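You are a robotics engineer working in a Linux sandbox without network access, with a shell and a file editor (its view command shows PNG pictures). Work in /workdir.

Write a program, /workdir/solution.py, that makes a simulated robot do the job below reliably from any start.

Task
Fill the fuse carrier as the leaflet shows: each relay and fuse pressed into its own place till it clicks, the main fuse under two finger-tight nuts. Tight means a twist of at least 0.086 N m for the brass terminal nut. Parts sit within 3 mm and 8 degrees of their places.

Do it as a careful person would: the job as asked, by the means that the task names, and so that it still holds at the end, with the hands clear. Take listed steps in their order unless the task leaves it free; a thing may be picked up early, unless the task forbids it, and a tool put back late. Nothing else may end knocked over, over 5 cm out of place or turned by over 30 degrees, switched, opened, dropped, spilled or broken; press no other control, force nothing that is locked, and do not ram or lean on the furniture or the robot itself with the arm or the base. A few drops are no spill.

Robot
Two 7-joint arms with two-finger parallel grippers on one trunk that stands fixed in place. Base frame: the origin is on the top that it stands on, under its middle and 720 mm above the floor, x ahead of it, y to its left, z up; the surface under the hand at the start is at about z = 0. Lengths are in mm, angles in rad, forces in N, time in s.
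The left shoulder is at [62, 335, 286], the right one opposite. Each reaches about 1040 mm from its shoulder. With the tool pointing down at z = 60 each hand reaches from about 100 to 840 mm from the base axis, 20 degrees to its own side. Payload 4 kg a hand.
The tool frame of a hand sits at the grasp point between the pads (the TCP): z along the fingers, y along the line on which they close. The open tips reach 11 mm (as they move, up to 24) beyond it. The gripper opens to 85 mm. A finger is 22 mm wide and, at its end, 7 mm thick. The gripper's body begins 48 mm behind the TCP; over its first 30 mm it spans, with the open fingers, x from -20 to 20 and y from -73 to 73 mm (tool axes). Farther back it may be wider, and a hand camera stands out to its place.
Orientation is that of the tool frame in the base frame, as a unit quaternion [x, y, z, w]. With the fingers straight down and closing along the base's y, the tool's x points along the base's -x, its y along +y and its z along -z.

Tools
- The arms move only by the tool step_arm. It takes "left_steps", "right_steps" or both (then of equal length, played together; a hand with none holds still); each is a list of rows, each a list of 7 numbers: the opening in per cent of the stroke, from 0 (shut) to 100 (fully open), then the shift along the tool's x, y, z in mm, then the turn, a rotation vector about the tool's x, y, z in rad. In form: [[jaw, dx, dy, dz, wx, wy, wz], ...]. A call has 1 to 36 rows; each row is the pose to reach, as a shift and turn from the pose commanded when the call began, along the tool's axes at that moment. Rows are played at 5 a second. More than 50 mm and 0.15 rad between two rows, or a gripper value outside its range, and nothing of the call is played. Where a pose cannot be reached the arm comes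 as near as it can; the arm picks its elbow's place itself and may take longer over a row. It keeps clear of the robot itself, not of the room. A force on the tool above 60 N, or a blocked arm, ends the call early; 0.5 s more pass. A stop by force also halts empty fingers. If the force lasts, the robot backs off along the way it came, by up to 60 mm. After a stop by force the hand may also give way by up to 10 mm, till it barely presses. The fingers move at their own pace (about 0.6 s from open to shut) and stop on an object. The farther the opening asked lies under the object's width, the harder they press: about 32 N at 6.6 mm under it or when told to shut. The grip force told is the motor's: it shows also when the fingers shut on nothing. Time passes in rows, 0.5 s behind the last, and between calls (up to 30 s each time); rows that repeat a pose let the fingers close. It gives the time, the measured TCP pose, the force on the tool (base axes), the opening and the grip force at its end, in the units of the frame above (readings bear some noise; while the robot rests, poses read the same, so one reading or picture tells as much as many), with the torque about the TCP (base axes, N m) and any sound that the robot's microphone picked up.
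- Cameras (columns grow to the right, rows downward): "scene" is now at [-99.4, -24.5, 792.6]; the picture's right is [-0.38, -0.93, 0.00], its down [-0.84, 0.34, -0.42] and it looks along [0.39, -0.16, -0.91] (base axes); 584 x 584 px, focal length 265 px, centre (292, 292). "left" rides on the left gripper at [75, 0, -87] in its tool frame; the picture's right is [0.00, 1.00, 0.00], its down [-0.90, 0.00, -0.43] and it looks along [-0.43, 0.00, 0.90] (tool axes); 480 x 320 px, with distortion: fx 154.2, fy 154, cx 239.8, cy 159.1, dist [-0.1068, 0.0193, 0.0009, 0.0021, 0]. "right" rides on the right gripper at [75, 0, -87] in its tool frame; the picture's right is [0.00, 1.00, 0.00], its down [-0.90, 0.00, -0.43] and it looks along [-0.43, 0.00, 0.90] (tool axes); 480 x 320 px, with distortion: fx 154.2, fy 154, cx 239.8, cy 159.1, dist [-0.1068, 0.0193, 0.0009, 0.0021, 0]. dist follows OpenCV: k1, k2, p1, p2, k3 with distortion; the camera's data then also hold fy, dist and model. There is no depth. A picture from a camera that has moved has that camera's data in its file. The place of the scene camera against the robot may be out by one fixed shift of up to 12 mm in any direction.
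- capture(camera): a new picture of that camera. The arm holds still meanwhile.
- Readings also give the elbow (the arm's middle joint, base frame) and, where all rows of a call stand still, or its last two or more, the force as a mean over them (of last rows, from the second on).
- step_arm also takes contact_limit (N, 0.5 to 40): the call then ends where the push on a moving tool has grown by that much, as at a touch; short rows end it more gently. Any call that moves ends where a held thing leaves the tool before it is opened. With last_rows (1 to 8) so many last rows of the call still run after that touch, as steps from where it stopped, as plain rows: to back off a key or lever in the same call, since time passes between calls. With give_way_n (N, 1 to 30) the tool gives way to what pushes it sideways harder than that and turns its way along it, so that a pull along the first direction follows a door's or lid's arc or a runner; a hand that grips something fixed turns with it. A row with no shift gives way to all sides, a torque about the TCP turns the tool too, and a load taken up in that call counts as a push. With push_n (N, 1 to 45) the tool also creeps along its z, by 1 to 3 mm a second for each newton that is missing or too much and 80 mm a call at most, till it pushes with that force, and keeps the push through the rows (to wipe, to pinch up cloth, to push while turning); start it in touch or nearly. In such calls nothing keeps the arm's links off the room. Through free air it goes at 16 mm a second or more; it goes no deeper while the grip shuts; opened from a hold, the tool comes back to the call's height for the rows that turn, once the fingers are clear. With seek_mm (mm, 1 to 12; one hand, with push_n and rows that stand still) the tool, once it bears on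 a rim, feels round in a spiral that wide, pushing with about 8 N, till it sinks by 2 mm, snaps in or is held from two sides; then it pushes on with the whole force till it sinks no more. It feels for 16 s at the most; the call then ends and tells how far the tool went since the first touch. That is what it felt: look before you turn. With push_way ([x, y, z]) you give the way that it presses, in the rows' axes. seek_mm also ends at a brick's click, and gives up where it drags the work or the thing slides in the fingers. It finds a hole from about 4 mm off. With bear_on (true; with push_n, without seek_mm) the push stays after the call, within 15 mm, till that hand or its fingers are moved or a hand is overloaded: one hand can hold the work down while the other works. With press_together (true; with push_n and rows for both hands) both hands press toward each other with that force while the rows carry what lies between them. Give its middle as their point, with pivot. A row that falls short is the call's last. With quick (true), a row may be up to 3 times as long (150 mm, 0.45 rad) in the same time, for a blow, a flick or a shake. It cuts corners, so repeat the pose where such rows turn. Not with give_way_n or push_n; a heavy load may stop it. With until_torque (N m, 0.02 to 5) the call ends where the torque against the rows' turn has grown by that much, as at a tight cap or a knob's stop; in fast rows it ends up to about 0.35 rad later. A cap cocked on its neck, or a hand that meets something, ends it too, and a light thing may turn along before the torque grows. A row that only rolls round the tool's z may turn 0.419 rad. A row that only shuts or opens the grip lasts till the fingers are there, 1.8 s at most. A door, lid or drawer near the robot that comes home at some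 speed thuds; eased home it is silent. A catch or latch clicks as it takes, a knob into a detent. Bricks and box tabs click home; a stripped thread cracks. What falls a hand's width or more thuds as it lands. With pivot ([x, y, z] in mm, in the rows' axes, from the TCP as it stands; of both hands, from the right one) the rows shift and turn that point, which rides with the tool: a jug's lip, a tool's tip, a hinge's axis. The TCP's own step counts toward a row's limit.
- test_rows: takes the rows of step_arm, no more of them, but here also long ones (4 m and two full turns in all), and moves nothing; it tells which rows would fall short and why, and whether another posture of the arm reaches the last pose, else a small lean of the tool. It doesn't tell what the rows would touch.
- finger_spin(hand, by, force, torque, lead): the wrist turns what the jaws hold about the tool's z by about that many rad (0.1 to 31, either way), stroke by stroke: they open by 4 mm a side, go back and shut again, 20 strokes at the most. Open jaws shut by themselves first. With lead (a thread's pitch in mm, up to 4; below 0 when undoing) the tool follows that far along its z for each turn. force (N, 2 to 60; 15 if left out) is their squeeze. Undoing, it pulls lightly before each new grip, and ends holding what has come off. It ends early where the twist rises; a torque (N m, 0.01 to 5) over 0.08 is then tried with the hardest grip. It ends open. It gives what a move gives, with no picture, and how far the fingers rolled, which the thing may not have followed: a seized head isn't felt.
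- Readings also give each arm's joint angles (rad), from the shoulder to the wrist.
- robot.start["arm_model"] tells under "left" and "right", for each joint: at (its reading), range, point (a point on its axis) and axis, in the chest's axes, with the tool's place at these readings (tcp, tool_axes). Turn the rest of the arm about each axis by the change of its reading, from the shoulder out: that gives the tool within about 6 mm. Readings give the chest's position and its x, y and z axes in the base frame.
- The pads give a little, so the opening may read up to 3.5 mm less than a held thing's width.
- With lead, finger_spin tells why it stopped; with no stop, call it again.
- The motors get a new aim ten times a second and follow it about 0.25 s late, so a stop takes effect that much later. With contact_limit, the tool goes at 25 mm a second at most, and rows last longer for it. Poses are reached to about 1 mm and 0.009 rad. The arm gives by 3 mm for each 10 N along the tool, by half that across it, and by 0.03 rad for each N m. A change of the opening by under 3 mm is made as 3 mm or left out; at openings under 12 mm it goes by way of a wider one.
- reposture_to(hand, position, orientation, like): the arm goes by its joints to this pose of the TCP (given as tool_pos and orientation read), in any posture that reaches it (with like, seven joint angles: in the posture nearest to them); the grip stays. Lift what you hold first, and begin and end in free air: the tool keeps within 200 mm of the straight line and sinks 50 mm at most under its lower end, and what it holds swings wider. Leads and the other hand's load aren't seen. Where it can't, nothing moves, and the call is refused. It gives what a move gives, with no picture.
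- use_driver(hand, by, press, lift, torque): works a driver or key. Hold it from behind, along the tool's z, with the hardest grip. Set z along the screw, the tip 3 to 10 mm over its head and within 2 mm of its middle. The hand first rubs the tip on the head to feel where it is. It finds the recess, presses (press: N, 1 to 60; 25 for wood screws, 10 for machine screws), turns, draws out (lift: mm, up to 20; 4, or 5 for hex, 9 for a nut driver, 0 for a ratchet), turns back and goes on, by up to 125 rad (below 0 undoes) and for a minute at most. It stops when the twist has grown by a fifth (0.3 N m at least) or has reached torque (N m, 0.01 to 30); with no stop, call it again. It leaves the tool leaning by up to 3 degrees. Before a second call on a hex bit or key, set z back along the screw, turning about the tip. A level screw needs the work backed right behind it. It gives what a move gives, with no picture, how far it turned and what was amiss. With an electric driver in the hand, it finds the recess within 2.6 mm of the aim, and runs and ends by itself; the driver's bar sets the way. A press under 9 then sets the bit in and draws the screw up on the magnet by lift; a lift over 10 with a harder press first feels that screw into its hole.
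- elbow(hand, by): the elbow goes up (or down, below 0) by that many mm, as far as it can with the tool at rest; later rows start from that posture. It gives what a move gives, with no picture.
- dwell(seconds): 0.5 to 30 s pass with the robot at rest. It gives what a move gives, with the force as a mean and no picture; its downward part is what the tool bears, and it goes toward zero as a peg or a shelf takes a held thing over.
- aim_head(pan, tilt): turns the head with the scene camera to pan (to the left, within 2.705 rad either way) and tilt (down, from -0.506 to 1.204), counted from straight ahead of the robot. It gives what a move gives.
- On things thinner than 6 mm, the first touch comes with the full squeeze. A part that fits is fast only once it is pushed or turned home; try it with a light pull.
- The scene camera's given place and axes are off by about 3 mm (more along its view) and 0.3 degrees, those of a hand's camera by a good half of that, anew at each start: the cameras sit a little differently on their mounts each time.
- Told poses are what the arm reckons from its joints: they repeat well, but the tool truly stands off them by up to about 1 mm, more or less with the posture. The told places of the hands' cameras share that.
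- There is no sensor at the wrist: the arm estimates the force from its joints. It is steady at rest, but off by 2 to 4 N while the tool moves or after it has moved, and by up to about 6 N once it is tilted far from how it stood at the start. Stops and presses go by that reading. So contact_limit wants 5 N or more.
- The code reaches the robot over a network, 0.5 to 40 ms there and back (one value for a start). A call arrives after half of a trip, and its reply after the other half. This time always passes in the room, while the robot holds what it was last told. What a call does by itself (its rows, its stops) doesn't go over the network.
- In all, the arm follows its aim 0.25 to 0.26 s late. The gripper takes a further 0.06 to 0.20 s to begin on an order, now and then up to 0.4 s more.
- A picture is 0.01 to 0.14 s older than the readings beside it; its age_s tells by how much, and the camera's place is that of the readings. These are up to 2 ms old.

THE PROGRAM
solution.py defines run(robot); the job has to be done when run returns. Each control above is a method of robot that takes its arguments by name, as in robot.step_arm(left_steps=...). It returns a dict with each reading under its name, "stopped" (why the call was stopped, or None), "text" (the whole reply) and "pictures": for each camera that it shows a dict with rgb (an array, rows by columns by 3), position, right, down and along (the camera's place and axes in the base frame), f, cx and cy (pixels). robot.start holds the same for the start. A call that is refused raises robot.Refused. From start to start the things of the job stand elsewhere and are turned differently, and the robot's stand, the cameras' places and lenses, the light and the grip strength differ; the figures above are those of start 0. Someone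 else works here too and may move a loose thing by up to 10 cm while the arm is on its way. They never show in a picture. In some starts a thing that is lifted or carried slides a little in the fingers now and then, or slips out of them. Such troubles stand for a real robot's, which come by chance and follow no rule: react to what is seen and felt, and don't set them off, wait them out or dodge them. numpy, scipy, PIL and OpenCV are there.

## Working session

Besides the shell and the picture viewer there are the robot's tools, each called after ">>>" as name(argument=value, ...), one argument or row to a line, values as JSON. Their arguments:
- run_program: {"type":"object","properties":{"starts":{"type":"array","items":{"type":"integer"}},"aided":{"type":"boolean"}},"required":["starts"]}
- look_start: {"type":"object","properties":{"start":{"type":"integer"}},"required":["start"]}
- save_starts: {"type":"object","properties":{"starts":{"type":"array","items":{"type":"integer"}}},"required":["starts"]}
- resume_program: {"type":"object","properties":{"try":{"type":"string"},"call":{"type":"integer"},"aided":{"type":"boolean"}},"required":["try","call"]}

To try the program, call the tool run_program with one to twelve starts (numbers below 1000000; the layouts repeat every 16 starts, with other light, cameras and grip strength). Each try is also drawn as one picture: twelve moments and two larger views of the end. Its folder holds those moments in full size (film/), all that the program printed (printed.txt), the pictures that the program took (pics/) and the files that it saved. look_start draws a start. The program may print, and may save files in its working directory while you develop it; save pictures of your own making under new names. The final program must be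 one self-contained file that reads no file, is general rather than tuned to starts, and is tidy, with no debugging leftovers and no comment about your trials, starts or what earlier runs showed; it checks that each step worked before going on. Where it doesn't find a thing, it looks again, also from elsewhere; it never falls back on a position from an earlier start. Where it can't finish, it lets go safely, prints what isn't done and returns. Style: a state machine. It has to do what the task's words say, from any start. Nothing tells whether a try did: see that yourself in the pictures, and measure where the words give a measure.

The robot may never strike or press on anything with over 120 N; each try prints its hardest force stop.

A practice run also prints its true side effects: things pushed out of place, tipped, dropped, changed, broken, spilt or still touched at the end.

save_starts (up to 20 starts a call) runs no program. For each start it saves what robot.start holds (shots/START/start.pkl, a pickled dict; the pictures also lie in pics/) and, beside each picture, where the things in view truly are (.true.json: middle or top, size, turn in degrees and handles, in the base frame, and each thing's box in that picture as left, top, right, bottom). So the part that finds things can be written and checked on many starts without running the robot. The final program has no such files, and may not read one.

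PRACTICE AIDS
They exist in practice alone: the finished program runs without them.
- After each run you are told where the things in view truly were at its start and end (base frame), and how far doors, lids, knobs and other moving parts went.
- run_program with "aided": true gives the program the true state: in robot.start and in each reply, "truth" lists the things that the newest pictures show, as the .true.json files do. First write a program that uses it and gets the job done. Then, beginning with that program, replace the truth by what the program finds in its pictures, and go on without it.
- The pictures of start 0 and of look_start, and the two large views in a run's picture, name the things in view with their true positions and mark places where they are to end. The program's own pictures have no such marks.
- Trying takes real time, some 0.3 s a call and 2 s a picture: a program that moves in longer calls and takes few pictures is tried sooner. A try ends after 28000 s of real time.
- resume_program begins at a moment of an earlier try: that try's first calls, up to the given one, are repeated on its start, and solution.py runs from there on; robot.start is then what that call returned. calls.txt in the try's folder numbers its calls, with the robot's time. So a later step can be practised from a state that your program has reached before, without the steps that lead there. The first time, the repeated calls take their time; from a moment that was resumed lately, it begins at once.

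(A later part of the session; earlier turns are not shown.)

```bash
cd /workdir; wc -l src/*.py; ls runs | tail -12; cat src/10_base.py src/15_shapes.py
```

```text
   110 src/10_base.py
   190 src/15_shapes.py
    62 src/20_chain.py
    84 src/25_room.py
   130 src/30_view.py
   158 src/35_furniture.py
   374 src/40_parts.py
   444 src/45_arm.py
   324 src/50_plan.py
    36 src/55_search.py
   394 src/60_job.py
  2306 total
015_start3
015_start5
015_start7
016_start7
017_start16
017_start17
017_start18
017_start20
017_start21
017_start22
017_start23
017_start24
"""Fills the fuse carrier as its leaflet shows.

Lengths are in mm, angles in rad, forces in N; poses are 4 x 4 matrices in the base frame.
"""
import functools
import itertools
import math
import re

import cv2
import numpy as np
from scipy import ndimage
from scipy.optimize import least_squares
from scipy.spatial.transform import Rotation

HANDS = ("left", "right")
X, Y, Z = np.eye(3)
DOWN = np.diag([-1.0, 1.0, -1.0])


class Trouble(Exception):
    """A step didn't work out; the message says how that showed."""


class Refusal(Trouble):
    """The robot turned a call down and nothing moved."""


# ---------------------------------------------------------------- poses

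def unit(v):
    v = np.asarray(v, float)
    return v / np.linalg.norm(v)


def turn(vector):
    return cv2.Rodrigues(np.array(vector, float))[0]


def turn_of(rotation):
    return Rotation.from_matrix(rotation).as_rotvec()


def turn_onto(a, b):
    """The least rotation that takes direction a to direction b."""
    axis = np.cross(a, b)
    if np.linalg.norm(axis) < 1e-9:
        axis = np.cross(a, np.eye(3)[np.abs(a).argmin()])
    return turn(unit(axis) * math.acos(np.clip(np.dot(unit(a), unit(b)), -1, 1)))


def pose(position=(0, 0, 0), rotation=np.eye(3)):
    matrix = np.eye(4)
    matrix[:3, :3], matrix[:3, 3] = rotation, position
    return matrix


def inverse(matrix):
    return pose(-matrix[:3, :3].T @ matrix[:3, 3], matrix[:3, :3].T)


def moved(matrix, shift):
    return pose(matrix[:3, 3] + shift, matrix[:3, :3])


def backed(tool, distance):
    """A tool pose drawn back along its fingers."""
    return moved(tool, -distance * tool[:3, 2])


def rolled_by(matrix, angle):
    """A pose turned about its own z."""
    return matrix @ pose(rotation=spins(angle, 2))


def twisted(matrix, vector):
    """A pose turned about its own origin by a rotation vector in the outer axes."""
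    return pose(matrix[:3, 3], turn(vector) @ matrix[:3, :3])


def apply(matrix, points):
    return np.asarray(points, float) @ matrix[:3, :3].T + matrix[:3, 3]


def apart(a, b):
    """Distance and angle between two poses."""
    cosine = (np.trace(a[:3, :3].T @ b[:3, :3]) - 1) / 2
    return np.linalg.norm(a[:3, 3] - b[:3, 3]), math.acos(min(1.0, max(-1.0, cosine)))


def between(a, b, share):
    step = turn(share * turn_of(a[:3, :3].T @ b[:3, :3]))
    return pose(a[:3, 3] + share * (b[:3, 3] - a[:3, 3]), a[:3, :3] @ step)


def wrap(angle):
    return (angle + math.pi) % (2 * math.pi) - math.pi


def spins(angles, axis):
    """Stack of rotations about the y (1) or z (2) axis."""
    c, s = np.cos(angles), np.sin(angles)
    out = np.zeros(np.shape(angles) + (3, 3))
    i, j = (axis + 1) % 3, (axis + 2) % 3
    out[..., axis, axis] = 1
    out[..., i, i] = out[..., j, j] = c
    out[..., j, i], out[..., i, j] = s, -s
    return out


# ---------------------------------------------------------------- shapes

class Solid:
    """A box, or with a radius a cylinder about its frame's z."""

    def __init__(self, frame, half, radius=0.0, material=None):
        self.frame, self.half, self.radius, self.material = frame, np.array(half, float), radius, material

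    def placed(self, frame):
        return Solid(frame @ self.frame, self.half, self.radius, self.material)

    def corners(self, margin=0.0):
        if self.radius:
            angles = np.arange(12) * math.pi / 6
            ring = (self.radius + margin) * np.c_[np.cos(angles), np.sin(angles)]
        else:
            ring = (self.half[:2] + margin) * [(-1, -1), (1, -1), (1, 1), (-1, 1)]
        height = self.half[2] + margin
        return apply(self.frame, np.c_[np.vstack([ring, ring]), np.repeat([-height, height], len(ring))])


def block(x, y, half_x, half_y, low, high, material=None):
    return Solid(pose((x, y, (low + high) / 2)), (half_x, half_y, (high - low) / 2), 0, material)


def disc(x, y, radius, low, high, material=None):
    return Solid(pose((x, y, (low + high) / 2)), (0, 0, (high - low) / 2), radius, material)


def rod(start, end, radius):
    span = np.subtract(end, start)
    return Solid(pose(start + span / 2, turn_onto(Z, span)), (0, 0, np.linalg.norm(span) / 2), radius)


def placed(solids, frame):
    return [solid.placed(frame) for solid in solids]


class Bulk:
    """Many solids, for distance queries."""

    def __init__(self, solids):
        self.solids = solids
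        frames = np.array([solid.frame for solid in solids]).reshape(-1, 4, 4)
        self.axes = frames[:, :3, :3].transpose(1, 2, 0).astype(np.float32)
        self.origins = np.einsum("bi,bij->jb", frames[:, :3, 3], frames[:, :3, :3]).astype(np.float32)
        self.halves = np.array([solid.half for solid in solids], np.float32).reshape(-1, 3).T
        self.radii = np.array([solid.radius for solid in solids], np.float32)

    def distances(self, points, which=slice(None)):
        """A table of the distances from points to solids."""
        points, axes = np.reshape(points, (-1, 3)).astype(np.float32), self.axes[:, :, which]
        local = (points @ axes.reshape(3, -1)).reshape(len(points), 3, axes.shape[2])
        out = np.maximum(np.abs(local - self.origins[:, which]) - self.halves[:, which], 0) ** 2
        return np.sqrt(np.maximum(np.sqrt(out[:, 0] + out[:, 1]) - self.radii[which], 0) ** 2 + out[:, 2])

    def distance(self, points):
        """Each point's distance from the nearest solid; zero inside one."""
        return self.distances(points).min(axis=1, initial=1e4).reshape(np.shape(points)[:-1])

    def near(self, point, reach):
        return Bulk([solid for solid, far in zip(self.solids, self.distances(point)[0]) if far < reach])


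class Kind:
    """A sort of part. Its frame sits in the middle of its outer box, turned as in the carrier."""

    def __init__(self, name, solids, marks, rests, seat, entry, symmetry):
        self.name, self.solids = name, solids
        self.marks = marks          # flat patches on it: holes and print
        self.rests = rests          # the directions that may point up when it lies; the likeliest comes first
        self.seat = seat            # height of its middle over the carrier's top when it is home
        self.entry = entry          # how far it sinks from the rim of its place
        self.symmetry = symmetry    # how many turns about z fit the place
        self.corners = np.vstack([solid.corners() for solid in solids])
        core = np.vstack([solid.corners() for solid in solids if solid.material != "metal"])
        self.low, self.high = core.min(axis=0), core.max(axis=0)


MAIN = Kind("main fuse",
            [block(0, 0, 12.7, 9.5, -6.5, 6.5, "body")]
            + [block(x, 0, 10.8, 8, -3.3, -1.8, "metal") for x in (-23.5, 23.5)],
            [disc(x, 0, 4.6, -3.3, -1.8, "hole") for x in (-25.4, 25.4)], (Z, Y), 8.6, 16.2, 2)
NUT = Kind("nut", [disc(0, 0, 7.1, -3.5, 5.5, "body"), disc(0, 0, 8.5, -5.5, -3.5, "body")],
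           [disc(0, 0, 3.8, z - 0.01, z + 0.01, "hole") for z in (-5.5, 5.5)], (Z, X), 12.6, 5.5, 4)
RELAY = Kind("relay",
             [block(0, 0, 14, 14, -7.5, 18.5, "body"), block(8, 0, 0.4, 3.15, -18.5, -7.5, "metal")]
             + [block(x, y, 3.15, 0.4, -18.5, -7.5, "metal") for x, y in ((0, 8.4), (0, -8.4), (-8.4, 0))],
             [], (-Y, X, Z, -Z), 7.5, 11.0, 1)
CARTRIDGE = Kind("cartridge fuse", [block(0, 0, 6, 7, -13.5, 11.3, "body"), block(0, 0, 6, 7, 11.3, 13.5, "cap")],
                 [], (X, Y, Z, -Z), -1.0, 14.5, 2)
BLADE = Kind("blade fuse",
             [block(0, 0, 14.6, 4.5, -4.5, 17.1, "body")]
             + [block(x, 0, 4, 0.4, -17.1, -4.5, "metal") for x in (-8, 8)], [], (-Y, X, Z, -Z), 4.5, 12.6, 2)

# The leaflet's steps in their order: kind, colour and place (x ahead, y to the left) on the carrier.
LEAFLET = (
    [(MAIN, "red", 0, -107.5), (NUT, "brass", -25.4, -107.5), (NUT, "brass", 25.4, -107.5)]
    + [(RELAY, colour, 40, 76 - 45 * i) for i, colour in enumerate(("black", "grey", "black", "blue"))]
    + [(CARTRIDGE, colour, 45 - 45 * i, 119) for i, colour in enumerate(("pink", "green", "yellow"))]
    + [(BLADE, colour, -35, 81 - 23 * i)
       for i, colour in enumerate(("green", "yellow", "red", "orange", "yellow", "blue", "green"))])
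SORTS = list(dict.fromkeys((kind, colour) for kind, colour, _, _ in LEAFLET))

# The carrier's frame lies in the middle of its top. Openings are x, y and their half sizes.
CARRIER_HEIGHT = 42.0
OPENINGS = np.array(
    [(x, y, 7, 8) for kind, _, x, y in LEAFLET if kind is CARTRIDGE]
    + [(x + dx, y + dy, hx, hy) for kind, _, x, y in LEAFLET if kind is RELAY
       for dx, dy, hx, hy in ((0, 8.4, 4.4, 1.7), (0, -8.4, 4.4, 1.7), (8, 0, 1.7, 4.4), (-8.4, 0, 4.4, 1.7))]
    + [(x + dx, y, 5.3, 1.7) for kind, _, x, y in LEAFLET if kind is BLADE for dx in (-8, 8)])
HOUSING = block(0, 0, 68.5, 135, -36, 0)
STUDS = [disc(x, y, radius, 0, high) for kind, _, x, y in LEAFLET if kind is NUT
         for radius, high in ((9, 5), (4, 21.5))]
CABLE = np.array([(64, 50, -12), (88, 44, -14), (108, 22, -20), (118, 0, -24), (120, -42, -24)], float)
CARRIER = ([HOUSING, block(0, 0, 71.5, 157, -42, -36)]
           + [disc(x, y, 6, -36, -31) for x in (-58, 58) for y in (-147, 147)]
           + [rod(a - 3 * unit(b - a), b + 3 * unit(b - a), 9) for a, b in zip(CABLE, CABLE[1:])])

# The rack's frame lies in the middle of its top, the leaflet's in the middle of its foot.
RACK = block(0, 0, 56.5, 83, -18, 0)
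RACK_HEIGHT = 18.0
SHEET_SLOPE = pose(rotation=turn(-0.94 * Y))
SHEET = block(160, 0, 172, 224, -6, 6).placed(SHEET_SLOPE)
LEAFLET_STAND = [SHEET, block(120, 0, 75, 224, 0, 60), block(160, 0, 35, 224, 60, 170)]

# The robot's own post and mast, in the base frame.
POST = [disc(0, 0, 49, 0, 40), block(-16, 0, 95, 24, 40, 106), rod((-30, 0, 100), (-140, 0, 740), 40),
        block(-150, 0, 70, 100, 740, 850)]

CAMERA_MOUNT = pose((75, 0, -87.2), Rotation.from_matrix(
    np.array([Y, (-0.9026, 0, -0.4305), (-0.4305, 0, 0.9026)]).T).as_matrix())
FULL_GAP = 85.0
PAD_HALF = 11.0


def tip_reach(gap):
    """How far the finger tips stand beyond the TCP at an opening."""
    return math.sqrt(57.5 ** 2 - (gap / 2 - 5.7) ** 2) - 33


@functools.lru_cache(maxsize=None)
def hand_solids(gap):
    """The gripper and its camera in the tool frame; the fingers come first."""
    tip, half = tip_reach(gap), gap / 2
    finger = [(11, half, half + 7.5, tip - 5, tip), (11, half, half + 12.5, tip - 31, tip - 5),
              (14, half, half + 22, tip - 38, tip - 31), (20, half, half + 35, tip - 48, tip - 38),
              (20, min(half, 10), min(half + 50, 66 + 0.11 * gap), -48, tip - 48)]
    return ([block(0, side * (inner + outer) / 2, x, (outer - inner) / 2, low, high)
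             for x, inner, outer, low, high in finger for side in (-1, 1)]
            + [block(0, 0, 20, 66 + 0.1 * gap, -85, -48), block(0, 0, 22, 45, -100, -85), block(0, 0, 41, 45, -145, -100),
               block(-41, 0, 14, 19, -119, -81), block(55, 0, 15, 8, -125, -100), block(86, 0, 18, 14, -114, -80)])


@functools.lru_cache(maxsize=None)
def hand_bulk(gap):
    return Bulk(hand_solids(gap))


@functools.lru_cache(maxsize=None)
def hand_skin(gap):
    """Points on the hand's skin, closest on the fingers, with the extra room that each of them wants.

    They are sorted into cells, for which the middles and reaches are given as well.
    """
    points = []
    for solid in hand_solids(gap):
        step = 3.7 if solid.frame[2, 3] > tip_reach(gap) - 31 else 11
        axes = [np.linspace(-half, half, math.ceil(2 * half / step) + 1) for half in solid.half]
        grid = np.stack(np.meshgrid(*axes), axis=-1).reshape(-1, 3)
        points.append(apply(solid.frame, grid[(np.abs(grid) == solid.half).any(axis=1)]))
    points = np.vstack(points)
    extra = np.clip(0.15 * (tip_reach(gap) - points[:, 2] - 35), 0, 12)
    size = np.where(extra > 0, 50, 13)[:, None]
    middles, cell = np.unique((np.floor(points / size) + 0.5) * size, axis=0, return_inverse=True)
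    cell = cell.ravel()
    reaches = ndimage.maximum(np.linalg.norm(points - middles[cell], axis=1) + extra, cell, range(len(middles)))
    return points, extra, cell, middles, reaches


def hand_clearance(tool, gap, bulk, enough=3.5):
    """How much room the hand has in a pose, up to what is enough."""
    points, extra, cell, middles, reaches = hand_skin(round(gap))
    close = bulk.distances(apply(tool, middles)) < reaches[:, None] + enough
    rows = close.any(axis=1)[cell]
    if not rows.any():
        return enough
    return min(enough, (bulk.distances(apply(tool, points[rows]), close.any(axis=0)).min(axis=1) - extra[rows]).min())
```

```bash
cd /workdir; cat src/60_job.py
```

```text
# ---------------------------------------------------------------- the job

MOST_TROUBLES = 12          # in one step
MOST_STATES = 130
PRESS_FORCE = 32.0
THREAD_PITCH = 1.25
MOST_STROKES = 75


class Job:
    """The state machine. Each state is a method that returns the next state, or None at the end."""

    def __init__(self, robot):
        self.rig = Rig(robot)
        self.room, self.arms = self.rig.room, self.rig.arms
        self.search = self.planner = None
        self.to_do = list(range(len(LEAFLET)))
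        self.step = None
        self.thing = None           # the part that the step works on
        self.grasp = None           # how it is held
        self.move = None            # the planned move that puts it home
        self.meeting = None
        self.goal = None            # the tool's pose at that move's end, as seen from near
        self.thread_left = None     # how far a nut that is on its stud still has to go down
        self.attempt = None         # the arm and the pose that are being tried
        self.troubles = self.states = 0
        self.rounds = 0

    def run(self):
        state = self.survey
        while state:
            self.states += 1
            try:
                state = state()
                if self.states > MOST_STATES and state not in (None, self.give_up, self.next_step, self.finish):
                    state = self.give_up
            except Trouble as trouble:
                print(f"{self.title(self.step)}: {trouble}")
                self.troubles += 1
                state = self.recover

    @staticmethod
    def title(step):
        if step is None:
            return "looking round"
        kind, colour, x, y = LEAFLET[step]
        return f"{colour} {kind.name} for ({x:.0f}, {y:.0f})"

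    @property
    def holder(self):
        return next((arm for arm in self.arms if arm.load), None)

    def go(self, move):
        self.attempt = (move.arm, move.tool)
        move.arm.travel(move.station)

    # ------------------------------------------------ getting to know the room

    def survey(self):
        """Finds the bench, the carrier, the leaflet and the rack with the head's camera."""
        room, rig = self.room, self.rig
        if self.troubles:
            rig.call("aim_head", pan=0.35 * (self.troubles % 3 - 1), tilt=1.1)
            for arm in self.arms:
                arm.make_way([block(250, 0, 250, 100 + 40 * self.troubles, 0, 900)], 30)
        view = rig.view((rig.robot.capture(camera="scene") if self.troubles else rig.robot.start)["pictures"]["scene"])
        room.bench = find_bench(view)
        room.carrier = None if room.bench is None else find_carrier(view, room.bench)
        room.leaflet = None if room.carrier is None else find_leaflet(view, room)
        if room.leaflet is None:
            raise Trouble("the carrier and its leaflet don't show")
        room.rack = find_rack([view], room.carrier)
        return self.calibrate

    def calibrate(self):
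        """Each hand looks at the carrier from three sides; that fixes the carrier and the cameras' mounts."""
        room, pictures, fits = self.room, [], []
        for arm in self.arms:
            arm.mount_error = np.eye(4)
            posture, views = overhead_posture(arm, room), []
            for roll in np.array([2.1, 0, -2.1]) * math.copysign(1, arm.joints[6]):
                arm.travel(Station(arm, None, np.append(posture[:6], roll)[None, None], np.zeros(1)))
                arm.move(opening=FULL_GAP, hold=2)
                pictures.append((arm, arm.picture(), dict(self.rig.readings)))
                views.append(self.rig.view(pictures[-1][1], arm))
            sightings = [openings_in(view, room.carrier, 30) for view in views]
            if sorted(len(points) for points, _ in sightings)[1] < 8:
                raise Trouble(f"the {arm.hand} camera doesn't make out the carrier's sockets")
            carrier, arm.mount_error = fit_carrier(views, sightings, room.carrier, (20, 20, 0.7, 0.002, 0.002, 0.1),
                                                   (2, 2, 3, 0.005, 0.005, 0.005))
            fits.append(carrier)
        carrier = between(*fits, 0.5)
        carrier = pose((*carrier[:2, 3], CARRIER_HEIGHT), turn(Z * turn_of(carrier[:3, :3])[2]))
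        shift = carrier[:3, 3] - room.carrier[:3, 3]
        room.bench, room.carrier, room.leaflet = room.bench + shift[:2], carrier, moved(room.leaflet, shift)
        rack = find_rack([self.rig.view_as_at(*picture) for picture in pictures], carrier)
        room.rack = rack if rack is not None or room.rack is None else moved(room.rack, shift)
        self.search = Search(room)
        for picture in pictures:
            self.search.note(self.rig.view_as_at(*picture))
        return self.next_step

    # ------------------------------------------------ finding and taking up a part

    def next_step(self):
        self.troubles, self.states, self.attempt, self.thread_left = 0, 0, None, None
        if not self.to_do:
            self.step = None
            return self.check_all
        self.step = self.to_do.pop(0)
        self.planner = Planner(self.rig, self.step)
        return self.find

    def find(self):
        """Chooses a loose part of the step's sort, or else looks at one more stretch of the bench."""
        sort = LEAFLET[self.step][:2]
        things = ([thing for thing in self.room.loose if thing.sort == sort]
                  or [thing for thing in self.room.loose if sort in thing.others and not thing.examined])
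        if things:
            self.thing = max(things, key=lambda thing: thing.merit - 0.2 * thing.failures)
            return self.inspect
        station = self.planner.lookout(*self.search.target())
        if station:
            station.arm.travel(station)
            self.search.note(station.arm.look())
        return self.find

    def inspect(self):
        """Looks at the chosen part from close by, from two sides."""
        thing = self.thing
        move = self.planner.pick(thing) if thing.kind is self.planner.kind and not thing.failures else None
        in_sight = move and self.room.hidden(thing.middle, move.station.poses[0]) < 0.3
        station = move.station if in_sight else self.planner.lookout(thing.middle, 185)
        thing.failures += 1
        if not station:
            self.room.loose.remove(thing)
            raise Trouble("no hand gets near enough to look")
        self.attempt = (station.arm, station.poses[-1])
        station.arm.travel(station)
        self.attempt = None
        views = station.arm.look_twice(thing.middle)
        self.thing = examine(views, thing, self.room)
        self.room.loose.remove(thing)
        if self.thing:
            self.thing.examined, self.thing.failures = True, thing.failures - 1
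            self.room.loose.append(self.thing)
        else:
            self.search.miss(thing.middle)
        self.search.note(views[0])
        return self.pick if self.thing in self.room.loose and self.thing.sort == LEAFLET[self.step][:2] else self.find

    def pick(self):
        """Takes the part up from above."""
        thing = self.thing
        move = self.planner.pick(thing)
        thing.failures += 1
        if not move:
            raise Trouble("there is no room to take it")
        arm = move.arm
        self.go(move)
        arm.close_on(move.tool, move.opening, move.grasp)
        self.attempt = None
        self.room.loose.remove(thing)
        self.grasp = move.grasp
        arm.take(thing, thing.frame)
        arm.withdraw()
        return self.carry

    # ------------------------------------------------ bringing it to its place

    def carry(self):
        """Decides whether the hand can put the part home, hands it over, or lays it down to take it anew."""
        arm = self.holder
        grasp = self.grasp = Grasp(inverse(arm.grip), self.grasp.width, rough=self.grasp.rough, margin=0.05)
        self.move = self.planner.seating(arm, grasp)
        if self.move:
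            return self.line_up
        for self.move in itertools.islice(self.planner.take_overs(arm, grasp), 0, 12, 4):
            self.meeting = self.planner.meeting(arm, grasp, self.move)
            if self.meeting:
                return self.hand_over
        return self.park

    def measure_grip(self, views):
        """Brings the held part's place in the fingers up to date."""
        arm, thing, sure = self.holder, self.thing, len(views) > 1
        thing.frame = arm.tool @ arm.sure_grip
        thing.frame = held_frame(views, thing, arm.tool)
        arm.take(thing, right_way_round(views, thing) if sure else thing.frame, sure)

    def hand_over(self):
        """The other hand takes the part by its top."""
        giver, (giving, taking), thing = self.holder, self.meeting, self.thing
        taker = giver.other
        giver.travel(giving)
        taker.move(opening=self.move.grasp.width + 14)
        taker.travel(taking, alone=True)
        self.measure_grip([giver.look(), taker.look()])
        held = Grasp(inverse(giver.grip), self.grasp.width, margin=0.05)
        for move in self.planner.take_overs(giver, held):
            distance, angle = apart(thing.frame @ move.grasp.tool, taking.poses[-1])
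            if distance < 20 and angle < 0.4:
                break
        else:
            return self.carry
        taker.close_on(thing.frame @ move.grasp.tool, move.grasp.width + 14, move.grasp)
        taker.retreat, giver.load, self.grasp = [], None, move.grasp
        giver.retreat = [backed(giver.aim, STAND_OFF)]
        giver.move(opening=held.width + 11, hold=2)
        taker.take(thing, thing.frame)
        giver.withdraw()
        self.measure_grip([taker.look(), giver.look()])
        return self.carry

    def park(self):
        """Lays the part on a free spot."""
        move = self.planner.parking(self.holder, self.grasp)
        if not move:
            raise Trouble("there is no spot to lay it down")
        self.lay_down(move)
        return self.inspect

    def lay_down(self, move):
        arm = move.arm
        self.go(move)
        arm.retreat = [arm.aim]
        arm.move(moved(move.tool, -Z), pace=6, contact_limit=6)
        self.thing.failures = 0
        self.room.loose.append(self.thing)
        arm.let_go(move.opening)

    def shift_seen(self, view, point):
        """How far the carrier shows aside from where it is thought to be at a point; that varies with the posture."""
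        carrier = self.room.carrier
        view.free &= 1 - view.cover(self.room.fitted_solids() + self.thing.solids(), 1)
        seen = fit_carrier([view], [openings_in(view, carrier, 0)], carrier, (1.2, 1.2, 0.3, 0, 0, 0.006), np.zeros(6))[0]
        return (apply(seen @ inverse(carrier), point) - point) * (1, 1, 0)

    def line_up(self):
        """Over the place, measures the part in the fingers and the carrier, and comes down to just over the rim."""
        arm, move = self.holder, self.move
        self.go(move)
        arm.move(hold=2)
        view = arm.look()
        self.measure_grip([view])
        self.goal = moved(move.frame, self.shift_seen(view, move.frame[:3, 3])) @ inverse(arm.grip)
        distance, angle = apart(self.goal, move.tool)
        if distance > 5 or angle > 0.1:
            return self.carry
        arm.retreat = [moved(self.goal, Z * OVER_RIM), arm.aim]
        arm.trim(moved(self.goal, Z * (self.thing.kind.entry + 5)))
        return {MAIN: self.lay_on_studs, NUT: self.set_on_stud}.get(self.thing.kind, self.press_home)

    # ------------------------------------------------ fitting it

    def height(self):
        """How far the held part still is over its seat."""
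        return self.move.arm.tool[2, 3] - self.goal[2, 3]

    def lower(self):
        """Goes straight down till the part touches."""
        arm = self.move.arm
        arm.move(moved(arm.aim, -Z * (self.height() + 3)), pace=2, contact_limit=6)

    def settle(self, height):
        """Lowers the part over studs to under a height, feeling for the way where it catches."""
        self.lower()
        for _ in range(2):
            if self.height() > height:
                self.move.arm.push(10, seek_mm=4)
                self.lower()
        if self.height() > height:
            raise Trouble(f"it stays {self.height():.0f} mm over its seat")

    def press_home(self):
        """Pushes a relay or fuse into its socket till it clicks."""
        arm, clicks = self.move.arm, self.rig.clicks
        self.lower()
        if self.rig.clicks == clicks and self.height() < self.thing.kind.entry - 2.5:
            arm.push(PRESS_FORCE)
        if self.rig.clicks == clicks:
            arm.push(PRESS_FORCE, seek_mm=4)
        if self.rig.clicks == clicks:
            raise Trouble(f"no click, {self.height():.0f} mm over the seat")
        arm.let_go(self.move.opening)
        return self.done

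    def lay_on_studs(self):
        """Lowers the main fuse over both studs."""
        self.settle(4.5)
        self.move.arm.let_go(self.move.opening)
        return self.done

    def set_on_stud(self):
        """Lowers a nut till it sits on its stud's thread."""
        self.settle(2.7)
        if self.height() < -4:
            raise Trouble("the nut goes down beside its stud")
        self.thread_left = THREAD_LENGTH
        self.move.arm.let_go(self.move.opening)
        return self.tighten

    def tighten(self):
        """Turns the nut down, a sixth of a turn with each stroke, till it is tight.

        A nut that still turns lies flat between the pads. A tight one stays, and its corners wedge them apart:
        that takes some 0.25 N m, well over what is asked, and shows in the gap.
        """
        move = self.planner.wrenching()
        if not move:
            raise Trouble("there is no room to turn the nut")
        arm, firm = move.arm, 0
        self.go(move)
        arm.move(opening=move.opening, hold=2)
        shift = self.shift_seen(arm.look(), move.frame[:3, 3])
        tool, stud = moved(move.tool, shift), move.frame[:3, 3] + shift
        arm.retreat = [moved(tool, Z * OVER_RIM), arm.aim]
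        arm.reach(arm.retreat[0])
        arm.reach(swing_of(tool, stud, self.thread_left)[-1], pace=5, contact_limit=10)
        for _ in range(MOST_STROKES):
            gaps = arm.wrench(swing_of(tool, stud, self.thread_left))
            firm = firm + 1 if min(gaps) > 11 and 13.9 < max(gaps) < 16 else 0
            if firm >= 3 and self.thread_left < 2.5:
                arm.let_go(move.opening)
                return self.done
            if max(gaps) < 11 and self.thread_left == 0:
                self.thread_left = None
                self.search.miss(stud)
                raise Trouble("the nut isn't on its stud")
            sunk = -1.5 if max(gaps) > 16 else 1.5 if min(gaps) < 11 else THREAD_PITCH / 6
            self.thread_left = float(np.clip(self.thread_left - sunk, 0, 15))
        self.troubles += 4
        raise Trouble("the nut doesn't get tight")

    def done(self):
        self.room.fitted[self.step] = Thing(*LEAFLET[self.step][:2], self.room.place(self.step))
        return self.next_step

    # ------------------------------------------------ when things go wrong, and the end

    def recover(self):
        """Gets the hands into free air and takes the step up again where it stands."""
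        if self.troubles > MOST_TROUBLES + 4:
            return self.report
        if self.attempt:
            self.planner.shun(*self.attempt)
            self.attempt = None
        for arm in self.arms:
            if arm.load and arm.gap < 5:
                arm.load = None
                self.search.miss(arm.tool[:3, 3])
            if arm.retreat and not arm.load and arm.opening < 5:
                arm.move(opening=arm.gap + 8)
            arm.withdraw()
        if self.troubles > MOST_TROUBLES:
            return self.give_up
        if self.step is None:
            return self.check_all if self.search else self.survey
        return self.carry if self.holder else self.find if self.thread_left is None else self.tighten

    def give_up(self):
        """Lays down what is held and leaves the step undone."""
        move = self.holder and self.planner.parking(self.holder, self.grasp)
        if move:
            self.lay_down(move)
        return self.finish if self.step is None or self.holder else self.next_step

    def check_all(self):
        """Looks the carrier over. Steps that were left undone, or whose sockets show empty, get another round."""
        station = self.planner.lookout(apply(self.room.carrier, Y * 25), 200)
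        if station:
            station.arm.travel(station)
            station.arm.move(opening=FULL_GAP, hold=2)
            empty = openings_in(station.arm.look(), self.room.carrier, 0)[0][:, :2]
            for step, (kind, _, *place) in enumerate(LEAFLET):
                if kind in (RELAY, BLADE) and np.count_nonzero(np.abs(empty - place).max(axis=1) < 9) > 1:
                    self.room.fitted.pop(step, None)
        self.rounds += 1
        self.to_do = [step for step in range(len(LEAFLET)) if step not in self.room.fitted and self.rounds < 2]
        return self.next_step if self.to_do else self.finish

    def finish(self):
        """Takes the hands clear of the work."""
        for arm in self.arms:
            arm.make_way(self.room.furniture(), 150)
        return self.report

    def report(self):
        missing = [self.title(step) for step in range(len(LEAFLET)) if step not in self.room.fitted]
        print("Not done: " + "; ".join(missing) if missing else "The carrier is filled.")


def run(robot):
    Job(robot).run()
```

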